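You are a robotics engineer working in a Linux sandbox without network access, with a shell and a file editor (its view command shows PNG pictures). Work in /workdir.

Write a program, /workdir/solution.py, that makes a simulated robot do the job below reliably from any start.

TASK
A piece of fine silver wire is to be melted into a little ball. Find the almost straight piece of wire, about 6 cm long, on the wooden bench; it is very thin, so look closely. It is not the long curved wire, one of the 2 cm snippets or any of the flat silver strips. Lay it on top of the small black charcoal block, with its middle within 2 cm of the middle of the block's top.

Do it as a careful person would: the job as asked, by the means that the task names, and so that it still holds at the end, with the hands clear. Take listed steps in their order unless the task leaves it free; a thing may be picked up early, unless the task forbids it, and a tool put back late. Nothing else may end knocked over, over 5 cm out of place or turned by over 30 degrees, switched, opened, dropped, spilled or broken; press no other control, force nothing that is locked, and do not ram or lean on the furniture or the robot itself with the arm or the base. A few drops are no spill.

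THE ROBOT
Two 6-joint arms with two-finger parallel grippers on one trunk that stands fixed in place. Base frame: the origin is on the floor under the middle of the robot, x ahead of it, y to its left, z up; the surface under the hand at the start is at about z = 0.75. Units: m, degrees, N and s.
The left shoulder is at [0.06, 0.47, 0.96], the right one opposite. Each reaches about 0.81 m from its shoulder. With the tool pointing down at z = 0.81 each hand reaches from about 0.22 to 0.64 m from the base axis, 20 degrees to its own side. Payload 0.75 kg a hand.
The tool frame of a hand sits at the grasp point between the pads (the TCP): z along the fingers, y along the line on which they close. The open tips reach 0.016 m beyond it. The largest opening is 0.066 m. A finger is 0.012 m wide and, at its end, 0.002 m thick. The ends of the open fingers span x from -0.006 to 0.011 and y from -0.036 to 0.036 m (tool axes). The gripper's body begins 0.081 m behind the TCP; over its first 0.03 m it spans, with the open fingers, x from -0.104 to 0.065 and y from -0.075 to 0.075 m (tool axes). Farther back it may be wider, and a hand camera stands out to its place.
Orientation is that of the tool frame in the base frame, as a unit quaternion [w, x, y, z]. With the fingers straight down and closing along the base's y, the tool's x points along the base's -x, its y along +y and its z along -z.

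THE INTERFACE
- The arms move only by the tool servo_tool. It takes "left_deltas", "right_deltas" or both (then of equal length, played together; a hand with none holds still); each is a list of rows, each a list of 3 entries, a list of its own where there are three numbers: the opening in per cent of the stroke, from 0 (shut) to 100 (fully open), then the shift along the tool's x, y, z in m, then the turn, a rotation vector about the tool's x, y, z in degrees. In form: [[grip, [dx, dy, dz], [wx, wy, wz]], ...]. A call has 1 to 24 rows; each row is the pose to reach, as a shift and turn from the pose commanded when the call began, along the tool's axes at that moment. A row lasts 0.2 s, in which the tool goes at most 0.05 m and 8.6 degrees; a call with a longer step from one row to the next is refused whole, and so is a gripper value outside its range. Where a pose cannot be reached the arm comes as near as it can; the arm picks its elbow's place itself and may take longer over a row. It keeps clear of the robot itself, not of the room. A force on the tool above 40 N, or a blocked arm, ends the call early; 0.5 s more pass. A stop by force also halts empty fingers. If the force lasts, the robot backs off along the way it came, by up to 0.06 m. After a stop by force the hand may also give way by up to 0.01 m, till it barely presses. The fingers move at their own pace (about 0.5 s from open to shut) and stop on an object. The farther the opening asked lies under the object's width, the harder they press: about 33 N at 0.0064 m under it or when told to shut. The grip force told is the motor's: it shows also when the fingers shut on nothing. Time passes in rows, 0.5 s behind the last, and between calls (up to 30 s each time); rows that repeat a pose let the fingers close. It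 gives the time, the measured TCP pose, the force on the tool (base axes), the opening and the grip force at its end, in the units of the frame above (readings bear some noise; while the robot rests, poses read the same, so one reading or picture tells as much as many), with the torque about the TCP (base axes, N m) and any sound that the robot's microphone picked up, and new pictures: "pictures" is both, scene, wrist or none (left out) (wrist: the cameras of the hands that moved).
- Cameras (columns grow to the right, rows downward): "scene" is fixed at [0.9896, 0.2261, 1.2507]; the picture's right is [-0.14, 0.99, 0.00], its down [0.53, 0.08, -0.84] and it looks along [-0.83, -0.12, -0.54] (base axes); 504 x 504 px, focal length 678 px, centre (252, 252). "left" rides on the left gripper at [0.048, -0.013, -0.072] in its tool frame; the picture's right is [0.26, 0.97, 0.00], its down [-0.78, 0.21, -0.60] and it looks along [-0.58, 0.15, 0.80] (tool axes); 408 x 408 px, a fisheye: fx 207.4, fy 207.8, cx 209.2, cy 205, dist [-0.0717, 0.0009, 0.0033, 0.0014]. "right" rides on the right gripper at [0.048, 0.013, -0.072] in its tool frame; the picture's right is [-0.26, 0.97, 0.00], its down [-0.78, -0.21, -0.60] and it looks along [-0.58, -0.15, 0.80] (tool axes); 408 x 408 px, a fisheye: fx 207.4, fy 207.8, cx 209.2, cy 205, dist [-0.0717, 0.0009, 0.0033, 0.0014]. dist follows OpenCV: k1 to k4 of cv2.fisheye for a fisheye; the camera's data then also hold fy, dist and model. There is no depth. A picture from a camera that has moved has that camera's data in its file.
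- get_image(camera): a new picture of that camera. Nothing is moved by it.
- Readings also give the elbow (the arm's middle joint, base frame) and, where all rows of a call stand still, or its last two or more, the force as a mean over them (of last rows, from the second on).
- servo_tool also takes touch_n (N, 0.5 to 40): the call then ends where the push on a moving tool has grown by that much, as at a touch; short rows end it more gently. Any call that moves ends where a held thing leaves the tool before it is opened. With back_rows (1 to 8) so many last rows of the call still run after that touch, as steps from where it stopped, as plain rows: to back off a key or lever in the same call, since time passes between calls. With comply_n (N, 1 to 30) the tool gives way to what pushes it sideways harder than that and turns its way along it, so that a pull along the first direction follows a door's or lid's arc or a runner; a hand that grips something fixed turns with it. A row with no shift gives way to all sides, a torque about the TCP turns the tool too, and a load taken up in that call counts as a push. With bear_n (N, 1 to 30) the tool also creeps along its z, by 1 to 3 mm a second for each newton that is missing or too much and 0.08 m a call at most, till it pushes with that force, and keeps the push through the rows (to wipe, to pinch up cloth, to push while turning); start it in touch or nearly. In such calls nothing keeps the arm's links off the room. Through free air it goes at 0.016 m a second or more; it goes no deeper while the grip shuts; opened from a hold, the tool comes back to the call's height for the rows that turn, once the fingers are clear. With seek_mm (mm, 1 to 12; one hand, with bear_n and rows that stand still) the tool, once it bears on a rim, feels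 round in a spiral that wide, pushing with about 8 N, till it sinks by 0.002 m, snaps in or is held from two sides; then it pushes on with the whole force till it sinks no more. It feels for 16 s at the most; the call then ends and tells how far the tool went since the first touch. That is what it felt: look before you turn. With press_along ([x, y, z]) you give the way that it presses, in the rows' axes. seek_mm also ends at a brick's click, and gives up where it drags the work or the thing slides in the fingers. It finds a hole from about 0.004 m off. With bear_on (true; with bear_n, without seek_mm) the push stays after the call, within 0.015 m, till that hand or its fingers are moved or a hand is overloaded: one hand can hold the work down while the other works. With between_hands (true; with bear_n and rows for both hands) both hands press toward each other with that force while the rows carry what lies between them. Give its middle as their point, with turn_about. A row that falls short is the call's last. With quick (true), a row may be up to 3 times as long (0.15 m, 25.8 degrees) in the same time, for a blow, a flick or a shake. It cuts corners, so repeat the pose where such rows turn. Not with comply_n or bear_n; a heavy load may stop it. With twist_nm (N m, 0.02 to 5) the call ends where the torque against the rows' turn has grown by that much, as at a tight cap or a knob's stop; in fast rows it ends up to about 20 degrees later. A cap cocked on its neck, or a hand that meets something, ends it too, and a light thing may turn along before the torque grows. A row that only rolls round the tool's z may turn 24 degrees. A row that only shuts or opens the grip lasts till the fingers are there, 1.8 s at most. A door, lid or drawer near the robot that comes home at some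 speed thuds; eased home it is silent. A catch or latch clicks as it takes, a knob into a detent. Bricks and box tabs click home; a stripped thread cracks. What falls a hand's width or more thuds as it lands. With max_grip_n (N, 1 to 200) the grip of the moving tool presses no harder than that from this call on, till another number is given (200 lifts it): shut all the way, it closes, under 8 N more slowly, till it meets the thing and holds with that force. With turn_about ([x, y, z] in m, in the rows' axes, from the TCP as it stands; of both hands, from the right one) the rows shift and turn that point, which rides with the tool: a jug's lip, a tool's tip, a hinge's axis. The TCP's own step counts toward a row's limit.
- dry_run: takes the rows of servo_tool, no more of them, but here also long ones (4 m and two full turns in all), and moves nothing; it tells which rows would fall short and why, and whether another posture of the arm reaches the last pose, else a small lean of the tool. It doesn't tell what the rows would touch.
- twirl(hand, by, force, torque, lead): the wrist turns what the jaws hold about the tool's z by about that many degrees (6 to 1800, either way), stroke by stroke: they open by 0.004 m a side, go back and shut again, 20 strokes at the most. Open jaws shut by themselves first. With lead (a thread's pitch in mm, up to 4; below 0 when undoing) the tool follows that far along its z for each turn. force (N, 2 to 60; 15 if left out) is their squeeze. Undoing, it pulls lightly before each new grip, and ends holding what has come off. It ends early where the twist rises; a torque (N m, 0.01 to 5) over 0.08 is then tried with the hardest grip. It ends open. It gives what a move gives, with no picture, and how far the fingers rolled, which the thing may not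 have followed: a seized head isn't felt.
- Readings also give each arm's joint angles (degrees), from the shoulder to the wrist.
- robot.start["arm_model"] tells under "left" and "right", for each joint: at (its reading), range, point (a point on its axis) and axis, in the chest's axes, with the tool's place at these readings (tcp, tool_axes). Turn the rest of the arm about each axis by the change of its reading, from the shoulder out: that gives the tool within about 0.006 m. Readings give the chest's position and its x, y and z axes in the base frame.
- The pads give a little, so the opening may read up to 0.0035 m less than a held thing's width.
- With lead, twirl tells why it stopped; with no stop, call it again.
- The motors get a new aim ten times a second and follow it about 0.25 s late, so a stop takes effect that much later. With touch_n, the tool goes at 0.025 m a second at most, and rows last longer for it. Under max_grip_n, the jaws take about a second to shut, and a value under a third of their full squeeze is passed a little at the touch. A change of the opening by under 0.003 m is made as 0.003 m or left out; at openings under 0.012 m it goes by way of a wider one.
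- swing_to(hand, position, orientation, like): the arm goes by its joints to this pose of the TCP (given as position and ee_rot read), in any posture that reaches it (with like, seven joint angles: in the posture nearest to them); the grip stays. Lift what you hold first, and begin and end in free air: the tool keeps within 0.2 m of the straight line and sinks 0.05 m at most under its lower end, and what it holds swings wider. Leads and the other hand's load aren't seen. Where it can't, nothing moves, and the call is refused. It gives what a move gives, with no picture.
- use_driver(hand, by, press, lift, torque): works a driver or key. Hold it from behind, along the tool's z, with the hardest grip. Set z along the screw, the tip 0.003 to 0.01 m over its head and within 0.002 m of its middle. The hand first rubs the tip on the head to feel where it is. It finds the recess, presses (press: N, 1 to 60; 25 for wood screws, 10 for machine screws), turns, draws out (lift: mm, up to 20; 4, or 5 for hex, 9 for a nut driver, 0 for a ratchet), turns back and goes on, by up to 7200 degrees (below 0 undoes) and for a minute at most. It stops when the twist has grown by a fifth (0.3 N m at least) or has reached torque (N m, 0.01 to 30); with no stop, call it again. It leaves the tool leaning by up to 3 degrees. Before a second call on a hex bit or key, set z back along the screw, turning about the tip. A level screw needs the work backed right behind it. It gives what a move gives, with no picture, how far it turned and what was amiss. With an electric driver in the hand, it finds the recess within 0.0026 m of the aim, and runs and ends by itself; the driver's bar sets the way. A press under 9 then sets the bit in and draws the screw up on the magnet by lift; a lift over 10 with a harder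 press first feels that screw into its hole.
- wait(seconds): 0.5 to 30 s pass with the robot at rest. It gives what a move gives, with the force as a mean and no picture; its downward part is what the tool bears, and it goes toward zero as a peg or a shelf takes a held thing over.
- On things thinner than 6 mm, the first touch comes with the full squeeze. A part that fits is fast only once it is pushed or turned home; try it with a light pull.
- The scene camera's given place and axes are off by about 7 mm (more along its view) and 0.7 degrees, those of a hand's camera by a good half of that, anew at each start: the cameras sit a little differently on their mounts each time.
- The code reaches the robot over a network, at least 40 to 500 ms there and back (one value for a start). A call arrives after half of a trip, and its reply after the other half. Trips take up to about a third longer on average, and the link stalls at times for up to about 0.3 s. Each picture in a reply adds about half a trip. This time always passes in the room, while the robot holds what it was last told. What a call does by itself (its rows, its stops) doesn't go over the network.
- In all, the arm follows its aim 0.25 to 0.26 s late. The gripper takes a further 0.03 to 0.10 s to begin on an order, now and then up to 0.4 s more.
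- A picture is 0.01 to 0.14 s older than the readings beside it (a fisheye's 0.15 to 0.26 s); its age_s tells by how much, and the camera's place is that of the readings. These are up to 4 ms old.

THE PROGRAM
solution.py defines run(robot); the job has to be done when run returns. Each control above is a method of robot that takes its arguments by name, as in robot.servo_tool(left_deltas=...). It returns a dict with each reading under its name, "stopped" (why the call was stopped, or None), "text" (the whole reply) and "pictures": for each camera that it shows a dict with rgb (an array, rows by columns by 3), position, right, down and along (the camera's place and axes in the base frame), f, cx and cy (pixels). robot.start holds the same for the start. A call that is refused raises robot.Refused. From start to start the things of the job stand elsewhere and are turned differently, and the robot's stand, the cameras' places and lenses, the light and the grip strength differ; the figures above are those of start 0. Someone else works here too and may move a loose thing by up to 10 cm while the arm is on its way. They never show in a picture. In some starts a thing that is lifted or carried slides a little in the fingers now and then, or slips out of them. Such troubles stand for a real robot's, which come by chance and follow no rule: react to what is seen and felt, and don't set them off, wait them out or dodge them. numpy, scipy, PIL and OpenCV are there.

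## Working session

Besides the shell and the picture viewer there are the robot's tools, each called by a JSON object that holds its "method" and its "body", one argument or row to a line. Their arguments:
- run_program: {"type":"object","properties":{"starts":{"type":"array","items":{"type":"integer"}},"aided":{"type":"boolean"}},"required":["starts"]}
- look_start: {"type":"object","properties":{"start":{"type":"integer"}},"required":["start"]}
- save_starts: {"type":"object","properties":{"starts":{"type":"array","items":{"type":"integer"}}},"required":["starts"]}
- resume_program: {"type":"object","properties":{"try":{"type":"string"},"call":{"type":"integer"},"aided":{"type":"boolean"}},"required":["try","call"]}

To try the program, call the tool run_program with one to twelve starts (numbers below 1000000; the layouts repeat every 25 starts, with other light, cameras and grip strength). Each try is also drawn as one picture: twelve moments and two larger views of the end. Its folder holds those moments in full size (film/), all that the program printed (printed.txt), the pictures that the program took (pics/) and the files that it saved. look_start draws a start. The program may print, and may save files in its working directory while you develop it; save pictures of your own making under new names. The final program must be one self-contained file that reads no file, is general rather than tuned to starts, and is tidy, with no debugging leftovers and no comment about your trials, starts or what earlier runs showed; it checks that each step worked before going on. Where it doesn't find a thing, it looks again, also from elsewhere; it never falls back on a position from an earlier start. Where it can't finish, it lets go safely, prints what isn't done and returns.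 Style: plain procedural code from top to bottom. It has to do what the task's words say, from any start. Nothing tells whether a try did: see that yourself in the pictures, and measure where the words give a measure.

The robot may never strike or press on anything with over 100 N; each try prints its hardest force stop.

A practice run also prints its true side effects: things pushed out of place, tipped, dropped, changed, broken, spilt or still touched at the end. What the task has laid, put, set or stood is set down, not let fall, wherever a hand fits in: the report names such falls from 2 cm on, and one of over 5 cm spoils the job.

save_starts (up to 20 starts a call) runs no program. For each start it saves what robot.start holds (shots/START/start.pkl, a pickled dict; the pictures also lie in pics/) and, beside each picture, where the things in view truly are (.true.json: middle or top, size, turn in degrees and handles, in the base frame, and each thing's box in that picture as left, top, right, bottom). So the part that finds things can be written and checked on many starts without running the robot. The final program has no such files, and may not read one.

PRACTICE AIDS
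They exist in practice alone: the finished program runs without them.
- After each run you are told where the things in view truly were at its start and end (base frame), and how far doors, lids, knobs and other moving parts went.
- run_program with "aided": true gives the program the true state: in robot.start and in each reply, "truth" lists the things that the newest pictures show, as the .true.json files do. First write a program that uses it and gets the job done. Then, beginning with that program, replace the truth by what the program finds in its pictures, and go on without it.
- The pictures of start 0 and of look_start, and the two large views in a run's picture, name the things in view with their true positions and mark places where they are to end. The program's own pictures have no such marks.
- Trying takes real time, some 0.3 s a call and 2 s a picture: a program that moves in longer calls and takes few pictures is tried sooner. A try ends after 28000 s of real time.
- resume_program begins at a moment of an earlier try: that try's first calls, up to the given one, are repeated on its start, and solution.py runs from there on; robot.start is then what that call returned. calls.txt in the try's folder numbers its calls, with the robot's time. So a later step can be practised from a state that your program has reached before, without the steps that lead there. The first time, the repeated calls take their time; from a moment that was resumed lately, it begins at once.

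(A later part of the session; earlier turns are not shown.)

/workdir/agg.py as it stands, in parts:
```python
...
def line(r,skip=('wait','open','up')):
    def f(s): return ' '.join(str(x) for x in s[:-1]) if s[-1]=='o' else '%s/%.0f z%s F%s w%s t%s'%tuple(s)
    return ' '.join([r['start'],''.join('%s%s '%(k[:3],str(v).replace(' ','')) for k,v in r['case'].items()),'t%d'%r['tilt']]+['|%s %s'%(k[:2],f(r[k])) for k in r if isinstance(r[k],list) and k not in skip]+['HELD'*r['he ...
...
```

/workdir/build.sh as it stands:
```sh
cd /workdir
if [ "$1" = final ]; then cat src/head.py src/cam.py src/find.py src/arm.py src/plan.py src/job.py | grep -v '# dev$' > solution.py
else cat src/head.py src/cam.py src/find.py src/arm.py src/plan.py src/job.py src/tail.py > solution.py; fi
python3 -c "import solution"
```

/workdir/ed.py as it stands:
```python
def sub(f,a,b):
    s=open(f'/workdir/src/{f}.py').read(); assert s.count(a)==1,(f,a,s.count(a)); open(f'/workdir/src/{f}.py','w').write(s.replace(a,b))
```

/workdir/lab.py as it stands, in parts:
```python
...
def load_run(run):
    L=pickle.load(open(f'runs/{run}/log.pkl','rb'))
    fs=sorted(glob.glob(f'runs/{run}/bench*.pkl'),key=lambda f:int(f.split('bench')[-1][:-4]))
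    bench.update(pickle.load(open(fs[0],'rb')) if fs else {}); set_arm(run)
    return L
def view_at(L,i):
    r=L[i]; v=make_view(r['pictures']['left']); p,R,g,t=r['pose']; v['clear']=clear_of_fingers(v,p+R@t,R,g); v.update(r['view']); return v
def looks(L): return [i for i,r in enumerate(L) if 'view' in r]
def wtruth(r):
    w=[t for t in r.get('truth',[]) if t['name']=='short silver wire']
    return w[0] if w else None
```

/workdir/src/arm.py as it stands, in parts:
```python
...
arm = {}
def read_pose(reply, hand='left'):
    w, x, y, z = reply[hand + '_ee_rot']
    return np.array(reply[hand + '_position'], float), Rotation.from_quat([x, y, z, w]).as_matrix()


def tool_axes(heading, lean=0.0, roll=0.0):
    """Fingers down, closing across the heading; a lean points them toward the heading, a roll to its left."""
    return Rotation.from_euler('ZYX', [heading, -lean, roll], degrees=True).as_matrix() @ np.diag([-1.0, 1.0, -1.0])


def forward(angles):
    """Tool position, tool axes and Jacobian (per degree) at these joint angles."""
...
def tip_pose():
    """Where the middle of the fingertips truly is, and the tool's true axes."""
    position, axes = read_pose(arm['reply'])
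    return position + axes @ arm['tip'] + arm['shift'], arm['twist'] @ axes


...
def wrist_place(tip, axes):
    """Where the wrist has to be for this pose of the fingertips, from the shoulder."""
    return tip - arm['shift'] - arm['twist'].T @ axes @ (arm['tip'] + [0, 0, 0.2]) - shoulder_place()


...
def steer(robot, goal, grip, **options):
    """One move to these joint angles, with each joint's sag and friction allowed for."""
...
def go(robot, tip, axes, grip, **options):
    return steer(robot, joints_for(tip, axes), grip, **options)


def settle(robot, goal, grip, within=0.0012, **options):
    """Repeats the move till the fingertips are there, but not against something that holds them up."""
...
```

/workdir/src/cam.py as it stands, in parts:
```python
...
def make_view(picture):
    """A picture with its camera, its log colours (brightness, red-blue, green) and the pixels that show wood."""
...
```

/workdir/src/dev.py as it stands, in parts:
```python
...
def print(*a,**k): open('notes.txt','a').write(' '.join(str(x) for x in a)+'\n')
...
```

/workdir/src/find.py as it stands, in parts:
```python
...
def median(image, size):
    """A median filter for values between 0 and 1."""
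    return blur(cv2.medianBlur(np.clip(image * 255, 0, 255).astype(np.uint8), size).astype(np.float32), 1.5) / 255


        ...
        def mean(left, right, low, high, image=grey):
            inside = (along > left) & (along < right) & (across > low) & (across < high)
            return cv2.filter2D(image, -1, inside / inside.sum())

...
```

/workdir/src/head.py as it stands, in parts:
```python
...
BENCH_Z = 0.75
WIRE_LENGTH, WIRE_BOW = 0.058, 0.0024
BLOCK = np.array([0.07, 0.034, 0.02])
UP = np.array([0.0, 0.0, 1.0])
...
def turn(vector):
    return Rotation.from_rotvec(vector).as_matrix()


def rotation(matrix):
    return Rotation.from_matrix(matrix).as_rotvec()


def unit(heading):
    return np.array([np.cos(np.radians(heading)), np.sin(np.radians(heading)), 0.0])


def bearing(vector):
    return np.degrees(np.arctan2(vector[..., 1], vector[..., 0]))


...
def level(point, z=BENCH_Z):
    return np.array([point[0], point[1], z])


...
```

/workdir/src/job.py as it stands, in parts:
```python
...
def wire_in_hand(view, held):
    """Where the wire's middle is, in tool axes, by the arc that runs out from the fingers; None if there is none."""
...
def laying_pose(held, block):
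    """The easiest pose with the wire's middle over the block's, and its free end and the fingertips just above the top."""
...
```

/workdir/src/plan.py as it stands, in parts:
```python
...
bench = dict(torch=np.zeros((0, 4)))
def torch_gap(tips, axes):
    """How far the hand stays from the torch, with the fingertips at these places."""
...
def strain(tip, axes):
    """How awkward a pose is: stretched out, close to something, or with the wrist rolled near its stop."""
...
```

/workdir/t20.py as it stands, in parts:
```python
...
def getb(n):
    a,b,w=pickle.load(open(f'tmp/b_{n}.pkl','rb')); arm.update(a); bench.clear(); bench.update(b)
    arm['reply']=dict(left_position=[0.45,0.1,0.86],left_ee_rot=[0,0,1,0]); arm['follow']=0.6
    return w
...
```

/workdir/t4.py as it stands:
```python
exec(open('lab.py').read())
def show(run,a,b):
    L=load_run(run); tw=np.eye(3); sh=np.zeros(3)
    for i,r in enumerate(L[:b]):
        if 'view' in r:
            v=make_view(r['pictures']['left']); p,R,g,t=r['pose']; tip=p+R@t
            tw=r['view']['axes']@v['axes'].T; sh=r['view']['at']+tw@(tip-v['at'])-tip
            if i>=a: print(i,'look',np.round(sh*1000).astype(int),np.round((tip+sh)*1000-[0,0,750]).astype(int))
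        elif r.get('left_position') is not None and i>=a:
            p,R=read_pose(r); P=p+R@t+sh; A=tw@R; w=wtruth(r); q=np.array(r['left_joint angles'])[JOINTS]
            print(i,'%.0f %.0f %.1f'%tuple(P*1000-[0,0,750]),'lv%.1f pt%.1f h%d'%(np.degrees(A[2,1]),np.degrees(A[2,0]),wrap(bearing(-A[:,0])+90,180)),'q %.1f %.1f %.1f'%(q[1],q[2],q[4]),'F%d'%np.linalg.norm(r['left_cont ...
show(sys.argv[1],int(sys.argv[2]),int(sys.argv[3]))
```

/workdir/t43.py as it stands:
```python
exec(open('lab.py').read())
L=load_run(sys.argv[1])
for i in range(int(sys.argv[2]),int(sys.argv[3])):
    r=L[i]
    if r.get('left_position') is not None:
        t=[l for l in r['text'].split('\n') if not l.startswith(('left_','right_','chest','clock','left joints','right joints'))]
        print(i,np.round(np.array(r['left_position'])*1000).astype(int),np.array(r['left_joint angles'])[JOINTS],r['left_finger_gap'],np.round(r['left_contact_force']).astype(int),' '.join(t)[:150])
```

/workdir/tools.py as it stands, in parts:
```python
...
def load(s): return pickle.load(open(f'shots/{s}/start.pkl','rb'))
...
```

View /workdir/runs/067_start209/film.png

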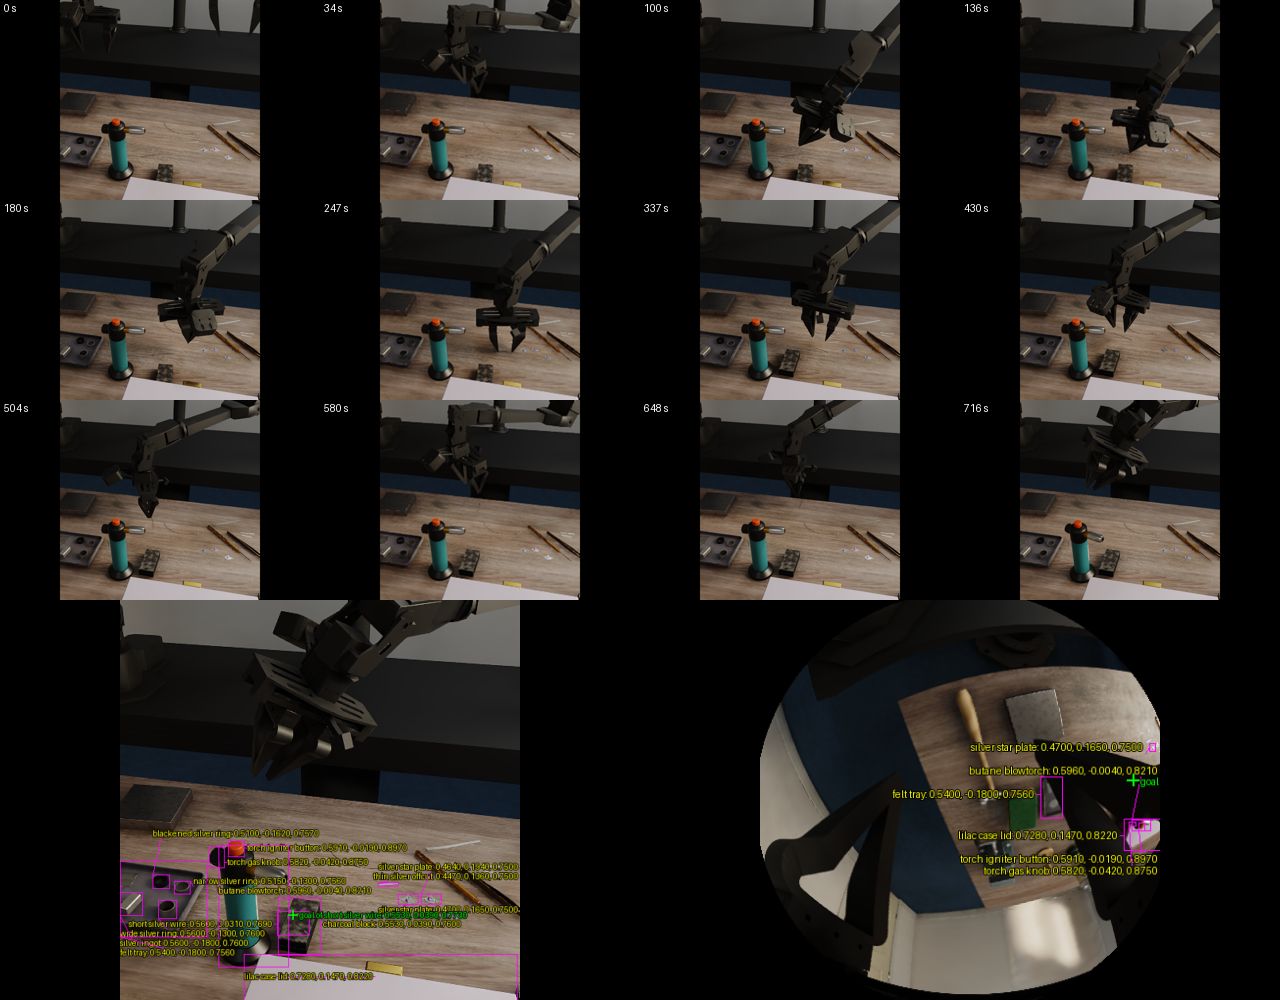

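```bash
cd /workdir; python3 t4.py 067_start209 385 420; python3 t43.py 067_start209 392 412; ls runs/067_start209/*.pkl; cat src/find.py | sed -n 1,270p | grep -n "def "
```

```text
385 240 25 7.0 lv0.2 pt-7.6 h87 q 42.1 81.9 58.1 F6 ('262 15', -172, 113)
386 236 26 9.0 lv-0.0 pt-8.3 h87 q 41.8 82.3 58.5 F15 ('262 15', -172, 113)
387 239 26 8.7 lv0.1 pt-7.5 h87 q 41.8 82.3 58.1 F10 ('262 15', -172, 113)
388 238 27 7.4 lv0.1 pt-8.0 h87 q 41.9 82.5 58.2 F4 ('262 15', -172, 113)
389 239 25 -11.1 lv-0.2 pt-8.1 h88 q 44.4 81.9 56.5 F15 ('262 15', -172, 113)
390 240 25 -11.7 lv-0.1 pt-8.1 h88 q 44.5 81.7 56.5 F9 ('262 18', -151, 158)
391 240 25 8.8 lv-0.2 pt-7.9 h88 q 42.1 81.7 58.6 F12 ('263 19', -150, 158)
392 299 24 32.3 lv-0.0 pt-8.3 h87 q 45.1 70.6 68.0 F16 ('322 17', -150, 160)
393 look [ 5 16 -6] [299  24  32]
394 309 20 36.2 lv21.9 pt-17.0 h-83 q 38.0 91.2 46.6 F19 ('320 24', -141, 140)
395 319 19 37.7 lv30.4 pt-16.1 h-59 q 31.7 107.6 21.0 F17 ('315 27', -118, 130)
396 373 21 35.1 lv31.7 pt-18.3 h-61 q 37.0 99.3 28.5 F14 ('368 27', -119, 130)
397 427 21 34.2 lv31.6 pt-18.7 h-61 q 42.6 88.0 34.2 F14 ('424 28', -118, 131)
398 483 24 33.8 lv31.2 pt-17.5 h-61 q 49.1 73.9 40.3 F18 ('481 31', -118, 132)
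399 537 25 34.6 lv29.7 pt-15.3 h-59 q 57.2 55.4 47.8 F23 ('537 32', -114, 136)
400 look [-11   6  -9] [522  15  31]
401 540 16 36.4 lv29.8 pt-15.4 h-59 q 61.2 46.9 53.0 F26 ('556 34', -113, 136)
402 543 15 28.4 lv30.4 pt-15.2 h-59 q 62.5 46.2 52.0 F15 ('558 32', -114, 134)
403 537 18 21.3 lv29.0 pt-15.8 h-58 q 62.4 47.2 52.4 F31 ('553 35', -113, 139)
404 540 14 30.3 lv30.0 pt-15.5 h-59 q 62.3 46.1 52.8 F11 ('556 32', -113, 137)
405 541 16 28.8 lv30.1 pt-15.2 h-59 q 62.2 46.4 52.4 F8 ('556 33', -113, 137)
406 541 15 29.5 lv30.1 pt-15.3 h-59 q 62.4 46.0 52.7 F18 ('557 33', -113, 137)
407 540 17 25.3 lv29.9 pt-15.3 h-59 q 62.5 46.6 52.3 F15 ('556 34', -113, 137)
408 540 17 23.7 lv29.8 pt-15.4 h-59 q 62.5 46.8 52.1 F6 ('560 31', -133, 70)
409 539 17 35.9 lv29.5 pt-15.2 h-59 q 61.2 46.8 53.2 F15 ('560 31', -133, 70)
410 539 16 55.7 lv29.3 pt-15.5 h-59 q 59.7 45.9 55.3 F8 ('560 31', -133, 70)
411 534 12 58.9 lv29.2 pt-15.8 h-59 q 59.1 46.4 55.2 F32 ('560 31', -133, 70)
412 look [ -8   6 -14] [537  12  54]
413 526 -1 78.4 lv29.5 pt-15.5 h-59 q 53.1 53.3 48.9 F27 ('560 31', -133, 70)
414 look [ -8   5 -13] [526  -1  79]
415 525 1 199.3 lv29.8 pt-15.2 h-59 q 47.6 40.6 64.1 F9 ('560 31', -133, 70)
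392 [294  10 805] [  58.2   45.1   70.6   13.7   68.  -127.7] 0.0 [-9 14  2] 
394 [305  13 806] [  50.1   38.    91.2   46.6   46.6 -149.5] 0.0 [ 11 -13  -8] 
395 [311  14 807] [  53.4   31.7  107.6   79.3   21.  -159.4] 0.0 [ 10 -11  -9] 
396 [364  16 804] [  46.5   37.    99.3   75.4   28.5 -160.1] 0.0 [-10   8   5] 
397 [419  16 803] [  41.5   42.6   88.    65.6   34.2 -152.3] 0.0 [-11   9   5] 
398 [475  19 802] [  37.5   49.1   73.9   54.5   40.3 -143. ] 0.0 [-14  10   5] 
399 [528  19 804] [  35.2   57.2   55.4   41.9   47.8 -129.9] 0.0 [-20  13   3] 
401 [547  20 809] [  33.5   61.2   46.9   41.9   53.  -128.1] 0.0 [-22  13   5] 
402 [550  19 801] [  33.5   62.5   46.2   42.6   52.  -129.1] 0.0 [-12   9   5] 
403 [544  22 794] [  33.6   62.4   47.2   42.    52.4 -127.9] 0.0 [ 25 -16  -8] 
404 [547  18 803] [  33.5   62.3   46.1   42.3   52.8 -128.6] 0.0 [ 8 -6 -6] 
405 [548  20 801] [  33.5   62.2   46.4   42.3   52.4 -128.8] 0.0 [ 5 -4 -7] 
406 [548  19 802] [  33.5   62.4   46.    42.3   52.7 -128.9] 0.0 [-15   9   5] 
407 [548  20 798] [  33.4   62.5   46.6   42.4   52.3 -129. ] 0.0 [-12   8   6] 
408 [548  21 796] [  33.5   62.5   46.8   42.3   52.1 -128.8] 0.004 [ 5 -2  2] 
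409 [546  21 808] [  33.6   61.2   46.8   41.3   53.2 -127.6] 0.004 [11 -7 -9] 
410 [546  20 828] [  33.6   59.7   45.9   40.2   55.3 -125.3] 0.018 [ 0  0 -9] 
411 [542  16 831] [  34.1   59.1   46.4   40.3   55.2 -125. ] 0.018 [ 26 -18  -7] 
runs/067_start209/bench353.pkl
runs/067_start209/bench46.pkl
runs/067_start209/log.pkl
5:def shown(view, points):
9:def median(image, size):
14:def solid(mask, radius):
19:def find_bulky(views):
26:def find_shiny(views):
42:def find_small(shiny):
51:def patch(middle, heading, along, across):
56:def read_map(image, points):
61:def footprint(views, looks, heights, unseen):
71:def dark_grey(colour):
75:def teal(colour):
79:def brass(colour):
83:def steel(colour):
87:def find_block(views):
98:        def mean(left, right, low, high, image=grey):
113:def top_of(block, margin=0):
119:def mottling(view, points):
124:def without_shade(light, seen):
128:def recognise_block(view, block):
141:def find_torch(views, scene):
150:    def seen(looks, radii, height):
163:def find_edge(views):
180:def arc(wire, along):
187:def thin_lines(view, points, bare):
206:def runs_on(lines, wire, step):
214:def find_wires(lines, middle, reach, headings, step):
222:            def part(along):
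243:def along_arc(lines, wire, along):
249:def fit_ends(lines, wire):
258:def shiny_lines(shiny, points):
```

```bash
cd /workdir; grep -H "lay strain" runs/06*/notes.txt | awk '$3>1.6' ; cat > t52.py <<'EOF'
exec(open('lab.py').read())
L=load_run('067_start209'); bench.update(pickle.load(open('runs/067_start209/bench353.pkl','rb')))
def at_call(i):
    j=max(k for k in looks(L) if k<=i); r=L[j]
    v=make_view(r['pictures']['left']); p,R,g,t=r['pose']; tip=p+R@t
    tw=r['view']['axes']@v['axes'].T; arm.update(twist=tw,shift=r['view']['at']+tw@(tip-v['at'])-tip,tip=t)
    arm['reply']=[r for r in L[:i+1] if r.get('left_position') is not None][-1]
for i in (400,401,402,403,404,410,411):
    at_call(i); print(i,np.round(tip_pose()[0]*1000),'%.4f'%torch_gap(*tip_pose()))
print(np.round(bench['torch']*1000).astype(int))
at_call(393); tip,axes=tip_pose()
held=dict(middle=axes.T@(np.array([.325,.022,.794])-tip),along=axes.T@unit(-3+10))
block=bench['block']
for dip in (1,0.5,0):
  for off in (0,0.007):
    along=held['middle']*dip+WIRE_LENGTH/2*held['along']; along/=np.linalg.norm(along)
    down=UP-along[2]*along; down/=np.linalg.norm(down); upright=np.array([along,np.cross(-down,along),-down]); P=[]
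    for heading in range(-180,180,10):
        for roll in range(-42,43,6):
          for a in ((0,) if not off else range(0,360,45)):
            ax=turn(np.radians(heading)*UP)@turn([np.radians(roll),0,0])@upright
            t=level(block['at']+off*unit(a)-ax@held['middle'],BENCH_Z+BLOCK[2]+0.002+0.006*np.abs(ax[2,:2]).sum())
            P.append((round(strain(t+0.015*UP,ax)+abs(roll)/40,1),heading,roll,a,round(float(torch_gap(t,ax))*1000),round(np.linalg.norm(wrist_place(t,ax)),3)))
    print(dip,off,sorted(P)[:4])
EOF
python3 t52.py
```

```text
runs/060_start58/notes.txt:lay strain 1.7
runs/060_start59/notes.txt:lay strain 3.0
runs/061_start133/notes.txt:lay strain 1.8
runs/061_start18/notes.txt:lay strain 10.5
runs/061_start24/notes.txt:lay strain 1.9
runs/062_start109/notes.txt:lay strain 2.0
runs/067_start209/notes.txt:lay strain 6.0
400 [522.  15. 781.] 0.0006
401 [540.  16. 786.] -0.0030
402 [543.  15. 778.] -0.0035
403 [537.  18. 771.] -0.0086
404 [540.  14. 780.] -0.0026
410 [539.  16. 806.] -0.0053
411 [534.  12. 809.] -0.0016
[[589 -17 780  20]
 [589 -17 810  20]
 [589 -17 835  20]
 [589 -17 850  20]
 [589 -17 865  20]
 [589 -17 883  20]
 [585 -40 879  10]
 [595  17 879  10]
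 [598  35 879  10]
 [587 -40 879  10]
 [592  18 879  10]
 [594  36 879  10]
 [589 -40 879  10]
 [589  18 879  10]
 [589  36 879  10]
 [591 -40 879  10]
 [586  18 879  10]
 [585  36 879  10]
 [593 -40 879  10]
 [583  17 879  10]
 [580  35 879  10]]
1 0 [(np.float64(1.5), -110, 42, 0, 19, np.float64(0.565)), (np.float64(1.6), -120, 42, 0, 20, np.float64(0.548)), (np.float64(1.9), -130, 42, 0, 19, np.float64(0.535)), (np.float64(2.6), -140, 42, 0, 13, np.float64(0.527))]
1 0.007 [(np.float64(1.0), -130, 42, 135, 24, np.float64(0.528)), (np.float64(1.0), -120, 42, 90, 21, np.float64(0.543)), (np.float64(1.0), -120, 42, 135, 25, np.float64(0.541)), (np.float64(1.0), -120, 42, 180, 26, np.float64(0.544))]
0.5 0 [(np.float64(1.7), -110, 42, 0, 18, np.float64(0.557)), (np.float64(1.8), -120, 42, 0, 19, np.float64(0.542)), (np.float64(2.0), -100, 42, 0, 16, np.float64(0.574)), (np.float64(2.1), -130, 42, 0, 17, np.float64(0.532))]
0.5 0.007 [(np.float64(1.0), -130, 42, 135, 22, np.float64(0.525)), (np.float64(1.0), -120, 42, 135, 24, np.float64(0.535)), (np.float64(1.0), -120, 42, 180, 24, np.float64(0.538)), (np.float64(1.0), -110, 42, 135, 23, np.float64(0.55))]
0 0 [(np.float64(1.5), 20, -42, 0, 14, np.float64(0.542)), (np.float64(1.8), 20, -36, 0, 7, np.float64(0.554)), (np.float64(1.9), -100, 42, 0, 16, np.float64(0.556)), (np.float64(2.0), -110, 42, 0, 17, np.float64(0.543))]
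0 0.007 [(np.float64(0.9), 20, -36, 135, 12, np.float64(0.547)), (np.float64(0.9), 20, -36, 180, 12, np.float64(0.549)), (np.float64(1.0), -110, 42, 135, 22, np.float64(0.536)), (np.float64(1.0), -110, 42, 180, 23, np.float64(0.538))]
```

```bash
cd /workdir; cat > t53.py <<'EOF'
import glob,re,numpy as np
for f in sorted(glob.glob('runs/06*_start*/notes.txt')):
    lines=open(f).read().split('\n'); off=None; out=[]
    for i,l in enumerate(lines):
        m=re.search(r'look2* \[(-?\d+), (-?\d+)\] (-?\d+).*truth \(\[(-?\d+), (-?\d+), (-?\d+)\], (-?[\d.]+)',l)
        if m:
            g=[float(x) for x in m.groups()]; off=np.array([g[0]-g[3],g[1]-g[4]]); h=g[2]
        m=re.search(r'in hand ([\d.]+) change \[(-?\d+), (-?\d+), (-?\d+)\] (-?\d+) at \[(-?\d+), (-?\d+), (-?\d+)\] \(\[(-?\d+), (-?\d+), (-?\d+)\]',l)
        if m and off is not None:
            g=[float(x) for x in m.groups()]
            if g[5]<400:
                e=np.array([g[5]-g[8],g[6]-g[9]])-off
                out.append('s%.2f est %3d prior %3d | lat %3d prior %3d'%(g[0],e[0],e[0]-g[1],e[1],e[1]+g[2]*-1))
            else: out.append('2nd s%.2f ch %d %d %d'%tuple(g[:4]))
        m=re.search(r'laid.*\(\[(-?\d+), (-?\d+), (-?\d+)\].*\) \[(-?\d+), (-?\d+)',l)
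        if m:
            g=[float(x) for x in m.groups()]; fin='final %.0f'%np.hypot(g[0]-g[3],g[1]-g[4])
            if fin not in out: out.append(fin)
    if out: print(f.split('/')[1],' ; '.join(out))
EOF
python3 t53.py
```

```text
060_start31 s0.75 est  -7 prior  -6 | lat   1 prior  -3 ; 2nd s0.59 ch 9 1 -2 ; final 2
060_start32 s0.67 est   1 prior   0 | lat  -1 prior   3 ; 2nd s0.74 ch -2 1 0 ; final 3
060_start58 s0.71 est   0 prior  -2 | lat   1 prior   6 ; 2nd s0.68 ch 1 2 -1 ; s0.77 est   4 prior  -2 | lat  -1 prior  -6 ; 2nd s0.61 ch 0 1 -1 ; final 6
060_start59 s0.74 est  -3 prior   0 | lat   0 prior   2 ; 2nd s0.79 ch 5 1 -1 ; final 4
062_start109 s0.73 est   0 prior  -1 | lat  -1 prior  -4 ; 2nd s0.74 ch 0 2 2 ; final 2
062_start17 s0.81 est   2 prior  -1 | lat  -3 prior  -8 ; 2nd s0.75 ch -13 -14 -2 ; final 2
062_start18 s0.62 est   2 prior   1 | lat   1 prior   3 ; 2nd s0.44 ch -2 0 3 ; final 1
062_start42 s0.07 est 508 prior 550 | lat -443 prior -447 ; s0.07 est 513 prior 553 | lat -452 prior -459
062_start67 s0.68 est   1 prior   1 | lat   1 prior   4 ; 2nd s0.47 ch 0 1 1 ; final 3
062_start84 s0.65 est  -6 prior   0 | lat  -1 prior   6 ; 2nd s0.60 ch 6 5 -3 ; final 1
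065_start109 s0.74 est  -8 prior  -2 | lat  -1 prior   5 ; 2nd s0.73 ch 0 1 -2 ; final 10
065_start22 s0.77 est   2 prior  -1 | lat  -2 prior  -6 ; 2nd s0.27 ch 5 -1 -7 ; final 2
065_start47 s0.73 est   1 prior  -1 | lat   1 prior   4 ; 2nd s0.51 ch 2 1 -6 ; final 4
067_start200 s0.71 est  -4 prior   0 | lat   0 prior  -9 ; 2nd s0.56 ch 8 -2 -8 ; final 7
067_start201 s0.72 est   1 prior   2 | lat   1 prior   4 ; 2nd s0.55 ch -2 2 -5 ; final 6
067_start202 s0.73 est   2 prior   0 | lat   1 prior   2 ; 2nd s0.45 ch -2 -1 -4 ; final 6
067_start203 s0.75 est   2 prior   1 | lat   0 prior   1 ; 2nd s0.61 ch 0 -2 -5 ; final 11
067_start204 s0.65 est   1 prior  -1 | lat   0 prior   7 ; 2nd s0.61 ch -3 -1 -6 ; final 7
067_start205 s0.66 est   0 prior   1 | lat   1 prior   1 ; 2nd s0.61 ch 7 -12 -10 ; final 1
067_start206 s0.70 est  -8 prior  -1 | lat   0 prior   5 ; 2nd s0.43 ch -5 0 -3 ; final 14
067_start207 s0.69 est   1 prior   0 | lat   0 prior   1 ; 2nd s0.48 ch -3 -1 -5 ; final 3
067_start208 s0.70 est   2 prior   0 | lat   1 prior  -1 ; 2nd s0.65 ch -1 1 -5 ; final 6
067_start209 s0.70 est  -1 prior  -1 | lat  -3 prior  -3 ; 2nd s0.54 ch 0 -1 -4 ; final 11
067_start210 s0.68 est   0 prior  -1 | lat   1 prior   0 ; 2nd s0.41 ch 0 -2 -6 ; final 4
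```

```bash
cd /workdir; cat > e1.py <<'EOF'
from ed import sub
sub('arm','''def settle(robot, goal, grip, within=0.0012, **options):
    """Repeats the move till the fingertips are there, but not against something that holds them up."""
    (position, axes, _), sag, heights = forward(goal), arm['sag'].copy(), []
    for _ in range(6):
        free = steer(robot, goal, grip, **options)
        at, turned = read_pose(arm['reply'])
        miss = np.abs((at - position) * [1, 1, 0.6]).max()
        heights.append(at[2] - position[2])
''','''def settle(robot, goal, grip, **options):
    """Repeats the move till the fingertips are there, but not against something that holds them up."""
    (position, axes, _), sag, heights = forward(goal), arm['sag'].copy(), []
    for within in (0.0012, 0.0012, 0.0014, 0.0017, 0.002, 0.0022, 0.0024, 0.0026):
        free = steer(robot, goal, grip, **options)
        at, turned = read_pose(arm['reply'])
        heights.append(at[2] - position[2])
''')
sub('arm','''        if miss < within and np.abs(rotation(turned @ axes.T)).max() < 8 * within:
            break
    return miss < 3 * within
''','''        if np.linalg.norm((at - position) * [1, 1, 0.5]) < 1.15 * within and np.abs(rotation(turned @ axes.T)).max() < 8 * within:
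            return True
    return False
''')
sub('job','''    along, across = np.arange(-40, 132) * 0.0005, np.arange(-24, 25) * 0.0005
''','''    along, across = np.arange(90) * 0.0005, np.arange(-24, 25) * 0.0005
    column = np.abs(along - np.linalg.norm(held['middle'] - held['root'])).argmin()
''')
sub('job','''            line = lines(points[:, 60:], 0.45)
            strength = line[:, :70].mean(1)
            row = 17 + strength[17:32].argmax()
            end = 60 + np.cumsum(line[row - 2:row + 3].max(0) - 0.55).argmax()
            middle = points[row, end - round(WIRE_LENGTH / 0.001)]
            fits.append((strength[row] - np.median(strength), axes.T @ (middle - tip), axes.T @ unit(heading + swing)))
''','''            strength = lines(points[:, 20:], 0.45).mean(1)
            row = 17 + strength[17:32].argmax()
            fits.append((strength[row] - np.median(strength), axes.T @ (points[row, column] - tip), axes.T @ unit(heading + swing)))
''')
sub('job','''        for roll in range(-30, 31, 6):
''','''        for roll in range(-42, 43, 6):
''')
sub('job','''            change = np.linalg.norm(rotation(axes @ now.T))
            poses.append((strain(tip + 0.015 * UP, axes) + abs(roll) / 40 + 0.6 * askew + 0.1 * change, tip, axes))
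''','''            cost = max(strain(tip + 0.012 * UP + back * unit(bearing(here - tip)), axes) for back in (0, 0.04))
            cost += np.interp(abs(roll), [0, 30, 42], [0, 0.75, 2]) + 0.6 * askew + 0.1 * np.linalg.norm(rotation(axes @ now.T))
            poses.append((cost, tip, axes))
''')
sub('job','''    upright, now = np.array([along, np.cross(-down, along), -down]), tip_pose()[1]
''','''    upright, (here, now) = np.array([along, np.cross(-down, along), -down]), tip_pose()
''')
sub('job','''def look(robot, reaches=(14, 5, 3)):''','''def withdraw(robot):
    """Raises the hand clear of everything: straight up, or backward along the fingers if the torch is in the way."""
    tip, axes = tip_pose()
    ways = max(0.95 - tip[2], 0) * np.array([UP, -axes[:, 2]])
    way = max(ways, key=lambda way: min(torch_gap(tip + np.linspace(0.2, 1, 9)[:, None] * way, axes).min(), 0.015))
    go(robot, tip + way, axes, arm['grip'])


def look(robot, reaches=(14, 5, 3)):''')
sub('job','''    tip, axes = tip_pose()
    go(robot, level(tip, max(tip[2], 0.95)), axes, arm['grip'])''','''    withdraw(robot)''')
sub('job','''    for offset in ([0, 0, 0], [-0.03, -0.05, 0], [0.01, 0.05, 0]):
''','''    withdraw(robot)
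    for offset in ([0, 0, 0], [-0.03, -0.05, 0], [0.01, 0.05, 0]):
''')
EOF
python3 e1.py; grep -n "settle(" src/job.py src/arm.py; cat t20.py; ls tmp/b_*.pkl | wc -l; sed -n 51,56p src/find.py
```

```text
src/job.py:458:        settle(robot, joints_for(place + 0.008 * UP, hold['axes']), AJAR, step=0.008)
src/job.py:459:        settle(robot, joints_for(place - 0.011 * UP, hold['axes']), AJAR, step=0.004)
src/job.py:516:        settle(robot, joints_for(tip, axes), SHUT, step=0.004)
src/arm.py:132:def settle(robot, goal, grip, **options):
src/arm.py:154:    if not settle(robot, goal - 0.7 * SHOULDER, grip, step=0.008):
exec(open('lab.py').read())
rng=np.random.default_rng(0)
def getb(n):
    a,b,w=pickle.load(open(f'tmp/b_{n}.pkl','rb')); arm.update(a); bench.clear(); bench.update(b)
    arm['reply']=dict(left_position=[0.45,0.1,0.86],left_ee_rot=[0,0,1,0]); arm['follow']=0.6
    return w
def sim(n,follow,show=False):
    w0=getb(n); bench['touched']=NOWHERE
    t0=time.time(); plan_routes(); res=['%.0fs'%(time.time()-t0)]; pic=None
    for trial in range(6):
        wire=w0; k=sh=rk=0; worst=0; tr=[]; room=1
        f=1 if trial==0 else follow; arm['follow']=f
        for k in range(70):
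            h=next_hold(wire)
            if not h['steps']: break
            s=h['steps'][-1]; st=np.r_[wire['at'][:2],wire['heading']]; tr+=[st]+list(h['steps'])
            c=min(float(clearance(*p)) for p in [(h['tip'],h['axes'])]+[carried(wire,x,h['tip'],h['axes']) for x in h['steps']]); room=min(room,c); worst=max(worst,h['strain'])
            d=np.diff(np.array([st]+list(h['steps']))[:,:2],axis=0)@unit(wire['heading'])[:2]; sh+=d.max()>0.005 and d.min()<-0.005
            if show and trial==0: print(np.round(st*[1000,1000,1]).astype(int),h['grip'],'torch %d tool %d lean %d room %d strain %.1f'%(1000*min(float(torch_gap(*p)) for p in [(h['tip'],h['axes'])]+[carried(wire,x,h['tip'],h['axes']) for x in h['steps']]),bearing(-h['axes'][:,0]),np.degrees(np.arccos(min(1,-h["axes"][2,2]))),c*1000,h['strain']),np.round(s*[1000,1000,1]).astype(int).tolist())
            mv=s-st; a=unit(st[2]+mv[2]/2); lat=unit(st[2]+mv[2]/2+90); r=f+(rng.normal()*0.2 if trial else 0)
            if h['grip']==0 and trial: r=0; mv[2]=0; st=st+[0,0,rng.normal()*4]; mv=mv*max(1-0.003/(np.linalg.norm(mv)+1e-6),0)
            if h['grip']==52 and -h['axes'][2,2]<0.995: r=1-0.004/np.linalg.norm(mv); rk+=1
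            wire=dict(wire,at=level(st)+a*(mv@a)*(0.9 if trial else 1)+lat*(mv@lat)*r+level(rng.normal(size=2)*0.0025*(trial>0),0),heading=st[2]+mv[2]*r)
        res.append('%d(%d,%d) room %d strain %.0f'%(k,sh,rk,room*1000,worst))
        if trial==0:
            im=(np.dstack([bench['things'],bench['things'],np.maximum(bench['thick'],0)])*255).astype('u1').copy()
            px=lambda p:(int(round((p[1]+.25)*1000)),int(round((p[0]-.2)*1000)))
            for x,y,hh in tr:
                p=level([x,y]); cv2.line(im,px(p-.029*unit(hh)),px(p+.029*unit(hh)),(0,200,0),1)
            for b in bench['torch'][5:]: cv2.circle(im,px(b),int(b[3]*1000),(255,0,0),1)
            pic=im[30:430,150:530][::-1,::-1]
    print(n,res,flush=True); return pic
if __name__=='__main__':
    from multiprocessing import Pool
    runs=sys.argv[1:]
    with Pool(2) as p: pics=p.starmap(sim,[(r,0.5,len(runs)==1) for r in runs])
    sheet(pics,min(4,len(pics)),'o.png')
27
def patch(middle, heading, along, across):
    """Points about the middle: columns run along the heading, rows to its left."""
    return middle + np.asarray(along)[None, :, None] * unit(heading) + np.asarray(across)[:, None, None] * unit(heading + 90)


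def read_map(image, points):
```

```bash
cd /workdir; cat > t54.py <<'EOF'
exec(open('t20.py').read().split("if __name__")[0])
def one(n):
    getb(n); b0=dict(bench['block']); out=[]
    axes=tool_axes(180,8); tip=np.array([0.3,0.03,0.783])
    arm['reply']=dict(left_position=tip,left_ee_rot=np.roll(Rotation.from_matrix(axes).as_quat(),1))
    held=dict(middle=axes.T@np.array([0.026,0,0.012]),along=axes.T@unit(0))
    for d in ([0,0],[-.04,-.04],[0,-.05],[.03,.05]):
        bench['block']=dict(b0,at=b0['at']+[d[0],d[1],0])
        if np.linalg.norm(bench['block']['at'][:2]-bench['torch'][0,:2])<0.055: out.append('--'); continue
        t,a=laying_pose(held,bench['block'])
        out.append('s%.1f gap%d h%d r%d'%(strain(t+0.012*UP,a),torch_gap(t,a)*1000,bearing(-a[:,0]),np.degrees(np.arcsin(a[2,1]))))
    print(n,np.round(b0['at'][:2]*1000).astype(int),np.round(bench['torch'][0,1]*1000),' | '.join(out),flush=True)
from multiprocessing import Pool
with Pool(2) as p: p.map(one,range(25))
EOF
time python3 t54.py 2>&1 | sort -n
cat > t55.py <<'EOF'
exec(open('lab.py').read())
def note(*a): print(*a)
mm=lambda x: np.round(np.array(x)*1000).astype(int).tolist()
wire_truth=lambda: ''
for s in (200,206,204):
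    L=load_run('067_start%d'%s)
    def at_call(j):
        r=L[j]; v=make_view(r['pictures']['left']); p,R,g,t=r['pose']; tip=p+R@t
        tw=r['view']['axes']@v['axes'].T; arm.update(twist=tw,shift=r['view']['at']+tw@(tip-v['at'])-tip,tip=t)
        arm['reply']=[r for r in L[:j+1] if r.get('left_position') is not None][-1]
    j=[k for k in looks(L) if L[k]['pose'][2]<0.003 and wtruth(L[k]) and wtruth(L[k])['centre'][2]>0.77][0]
    at_call(j); tip,axes=tip_pose(); inward=axes[:,0]*[1,1,0]; inward/=np.linalg.norm(inward)
    held=dict(root=axes.T@(0.012*UP),middle=axes.T@(0.012*UP+0.026*inward),along=axes.T@inward)
    wire_in_hand(view_at(L,j),held); print(wtruth(L[j])['centre'])
EOF
python3 t55.py
```

```text
                       ~~~~~^^^^^^^^^^^^^^^
                    ~~~~^^^^^^^^^^^^^^^
           ~~~~~~~~~~~~~~~~~~~~~~~~~~~~~~~~~~~~~~~~~~~~~~~~~~~~~~~^^
    getb(n); b0=dict(bench['block']); out=[]
    raise self._value
    result = (True, func(*args, **kwds))
    return list(map(*args))
    return self._map_async(func, iterable, mapstar, chunksize).get()
    with Pool(2) as p: p.map(one,range(25))
    ~~~~^^^
  File "/workdir/t54.py", line 14, in <module>
  File "/workdir/t54.py", line 3, in one
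  File "<string>", line 4, in getb
"""
"""
0 [497  57] -76.0 s0.0 gap49 h-156 r18 | s0.0 gap48 h-156 r18 | s0.0 gap26 h-160 r30 | s0.0 gap50 h32 r-5
FileNotFoundError: [Errno 2] No such file or directory: 'tmp/b_4.pkl'
FileNotFoundError: [Errno 2] No such file or directory: 'tmp/b_4.pkl'
The above exception was the direct cause of the following exception:
Traceback (most recent call last):
Traceback (most recent call last):
multiprocessing.pool.RemoteTraceback: 
8 [613  88] -82.0 s0.0 gap43 h-115 r30 | s0.0 gap44 h25 r-29 | s0.9 gap26 h-117 r35 | s6.3 gap50 h-100 r30
9 [594  78] -33.0 s0.0 gap19 h25 r-29 | s0.0 gap15 h55 r-29 | s3.2 gap5 h28 r-42 | s0.5 gap50 h-118 r42
10 [540 139] -20.0 s0.0 gap20 h-90 r0 | s0.0 gap29 h-90 r0 | s0.0 gap20 h-94 r12 | s0.0 gap49 h-90 r0
11 [578  59] -71.0 s0.0 gap38 h25 r-29 | s0.0 gap24 h10 r-29 | s1.1 gap9 h27 r-35 | s0.0 gap24 h-98 r24
12 [465 101] -29.0 s0.0 gap50 h-120 r0 | s0.0 gap50 h-120 r0 | s0.0 gap50 h-122 r6 | s0.0 gap50 h-120 r0
16 [507 172] 29.0 s0.0 gap17 h-45 r0 | s0.0 gap23 h-45 r0 | s0.0 gap19 h-77 r6 | s0.0 gap45 h-45 r0
17 [611 191] -28.0 s0.0 gap50 h85 r-29 | s0.0 gap50 h-124 r12 | s0.9 gap50 h-130 r30 | s7.0 gap50 h51 r-18
18 [626 149] 21.0 s0.2 gap13 h-115 r30 | s0.4 gap10 h42 r-35 | s3.9 gap0 h28 r-42 | s7.0 gap14 h-98 r24
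19 [544 107] -24.0 s0.0 gap50 h-109 r12 | s0.0 gap50 h-107 r6 | s0.0 gap47 h-111 r18 | s0.0 gap50 h-109 r12
20 [558 110] -22.0 s0.1 gap8 h-79 r12 | s0.0 gap15 h-77 r6 | s0.0 gap18 h-162 r35 | s0.1 gap20 h-77 r6
21 [504 103] 21.0 s0.0 gap19 h29 r0 | s0.0 gap41 h-137 r6 | s0.0 gap19 h-141 r18 | s0.0 gap22 h-137 r6
22 [459 132] 31.0 s0.0 gap30 h-45 r0 | s0.0 gap50 h-45 r0 | s0.0 gap21 h-45 r0 | s0.0 gap30 h-45 r0
23 [595 118] -19.0 s0.1 gap44 h-96 r18 | s0.0 gap35 h-96 r18 | s0.0 gap21 h-100 r30 | s0.1 gap38 h-96 r18
24 [501  34] -21.0 s0.0 gap21 h-79 r12 | s0.1 gap50 h-79 r12 | s0.0 gap31 h-113 r24 | s0.0 gap14 h-77 r6
  in hand 0.71 change [0, 5, 0] -8 at [323, -33, 792] 
[0.321, -0.037, 0.793]
  in hand 0.71 change [0, -3, 0] 10 at [322, -18, 795] 
[0.325, -0.018, 0.796]
  in hand 0.69 change [0, -2, 0] 4 at [320, 23, 795] 
[0.322, 0.031, 0.798]
real	0m5.024s
user	0m8.476s
sys	0m0.214s
```

```bash
cd /workdir; cat > e1.py <<'EOF'
from ed import sub
sub('job','''            cost += np.interp(abs(roll), [0, 30, 42], [0, 0.75, 2]) + 0.6 * askew + 0.1 * np.linalg.norm(rotation(axes @ now.T))
''','''            cost += np.interp(abs(roll), [0, 30, 42], [0, 0.75, 2]) + 200 * max(0.02 - torch_gap(tip, axes), 0)
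            cost += 0.6 * askew + 0.1 * np.linalg.norm(rotation(axes @ now.T))
''')
EOF
python3 e1.py; ls tmp/b_*.pkl | tr '\n' ' '; sed -i 's/p.map(one,range(25))/p.map(one,[f[6:-4] for f in glob.glob("tmp\/b_*.pkl")])/' t54.py; python3 t54.py 2>&1 | sort -n; sh build.sh
```

```text
tmp/b_0.pkl tmp/b_10.pkl tmp/b_11.pkl tmp/b_12.pkl tmp/b_133.pkl tmp/b_15.pkl tmp/b_16.pkl tmp/b_17.pkl tmp/b_18.pkl tmp/b_19.pkl tmp/b_20.pkl tmp/b_21.pkl tmp/b_22.pkl tmp/b_23.pkl tmp/b_24.pkl tmp/b_30.pkl tmp/b_31.pkl tmp/b_32.pkl tmp/b_33.pkl tmp/b_34.pkl tmp/b_35.pkl tmp/b_37.pkl tmp/b_58.pkl tmp/b_59.pkl tmp/b_8.pkl tmp/b_84.pkl tmp/b_9.pkl 0 [497  57] -76.0 s0.0 gap49 h-156 r18 | s0.0 gap48 h-156 r18 | s0.0 gap26 h-160 r30 | s0.0 gap50 h32 r-5
8 [613  88] -82.0 s0.0 gap43 h-115 r30 | s0.0 gap44 h25 r-29 | s0.9 gap26 h-117 r35 | s6.3 gap50 h-100 r30
9 [594  78] -33.0 s0.0 gap19 h25 r-29 | s0.0 gap25 h57 r-35 | s3.2 gap5 h28 r-42 | s0.5 gap50 h-118 r42
10 [540 139] -20.0 s0.0 gap20 h-90 r0 | s0.0 gap29 h-90 r0 | s0.0 gap20 h-94 r12 | s0.0 gap49 h-90 r0
11 [578  59] -71.0 s0.0 gap38 h25 r-29 | s0.0 gap24 h10 r-29 | s0.8 gap19 h28 r-42 | s0.0 gap24 h-98 r24
12 [465 101] -29.0 s0.0 gap50 h-120 r0 | s0.0 gap50 h-120 r0 | s0.0 gap50 h-122 r6 | s0.0 gap50 h-120 r0
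15 [485 148] 24.0 s0.0 gap21 h-15 r0 | s0.0 gap26 h-30 r0 | s0.0 gap22 h-62 r6 | s0.0 gap44 h-30 r0
16 [507 172] 29.0 s0.0 gap22 h-75 r0 | s0.0 gap23 h-45 r0 | s0.0 gap19 h-77 r6 | s0.0 gap45 h-45 r0
17 [611 191] -28.0 s0.0 gap50 h85 r-29 | s0.0 gap50 h-124 r12 | s0.9 gap50 h-130 r30 | s7.0 gap50 h51 r-18
18 [626 149] 21.0 s0.3 gap21 h-117 r35 | s0.0 gap19 h12 r-35 | s6.4 gap12 h-148 r42 | s6.9 gap43 h85 r-29
19 [544 107] -24.0 s0.0 gap50 h-109 r12 | s0.0 gap50 h-107 r6 | s0.0 gap47 h-111 r18 | s0.0 gap50 h-109 r12
20 [558 110] -22.0 s0.0 gap28 h-109 r12 | s0.0 gap21 h-81 r18 | s0.0 gap18 h-162 r35 | s0.1 gap20 h-77 r6
21 [504 103] 21.0 s0.0 gap19 h29 r0 | s0.0 gap41 h-137 r6 | s0.0 gap27 h51 r-18 | s0.0 gap22 h-137 r6
22 [459 132] 31.0 s0.0 gap30 h-45 r0 | s0.0 gap50 h-45 r0 | s0.0 gap21 h-45 r0 | s0.0 gap30 h-45 r0
23 [595 118] -19.0 s0.1 gap44 h-96 r18 | s0.0 gap35 h-96 r18 | s0.0 gap21 h-100 r30 | s0.1 gap38 h-96 r18
24 [501  34] -21.0 s0.0 gap21 h-79 r12 | s0.1 gap50 h-79 r12 | s0.0 gap31 h-113 r24 | s0.0 gap24 h-79 r12
30 [532  85] -24.0 s0.0 gap23 h-10 r-11 | s0.0 gap21 h-62 r6 | s0.0 gap20 h70 r-29 | s0.0 gap31 h-30 r0
31 [520 139] -76.0 s0.0 gap50 h-90 r0 | s0.0 gap50 h-90 r0 | s0.0 gap45 h-92 r6 | s0.0 gap50 h94 r-11
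32 [491 155] 24.0 s0.0 gap25 h-150 r0 | s0.0 gap34 h-150 r0 | s0.0 gap20 h-169 r12 | s0.0 gap50 h-150 r0
33 [614  94] -76.0 s0.0 gap50 h55 r-29 | s0.0 gap44 h25 r-29 | s0.7 gap26 h-117 r35 | s6.3 gap50 h-100 r30
34 [595  86] -20.0 s0.2 gap21 h-130 r30 | s0.0 gap23 h58 r-42 | s5.0 gap0 h13 r-42 | s2.2 gap38 h-118 r42
35 [541 145] -18.0 s0.0 gap20 h-90 r0 | s0.0 gap34 h-90 r0 | s0.0 gap24 h-94 r12 | s0.0 gap50 h-90 r0
37 [457 103] -26.0 s0.0 gap50 h-120 r0 | s0.0 gap50 h-120 r0 | s0.0 gap38 h-120 r0 | s0.0 gap50 h-120 r0
58 [613  94] -77.0 s0.0 gap50 h55 r-29 | s0.0 gap45 h25 r-29 | s0.7 gap27 h-117 r35 | s6.3 gap50 h-100 r30
59 [595  87] -16.0 s0.8 gap19 h-130 r30 | s0.4 gap19 h58 r-42 | -- | s2.8 gap33 h-118 r42
84 [593  87] -17.0 s0.6 gap20 h-130 r30 | s0.0 gap17 h72 r-35 | s5.9 gap0 h13 r-42 | s1.0 gap41 h-118 r42
133 [609  93] -76.0 s0.0 gap50 h55 r-29 | s0.1 gap32 h23 r-24 | s0.6 gap24 h-117 r35 | s5.1 gap50 h-102 r35
```

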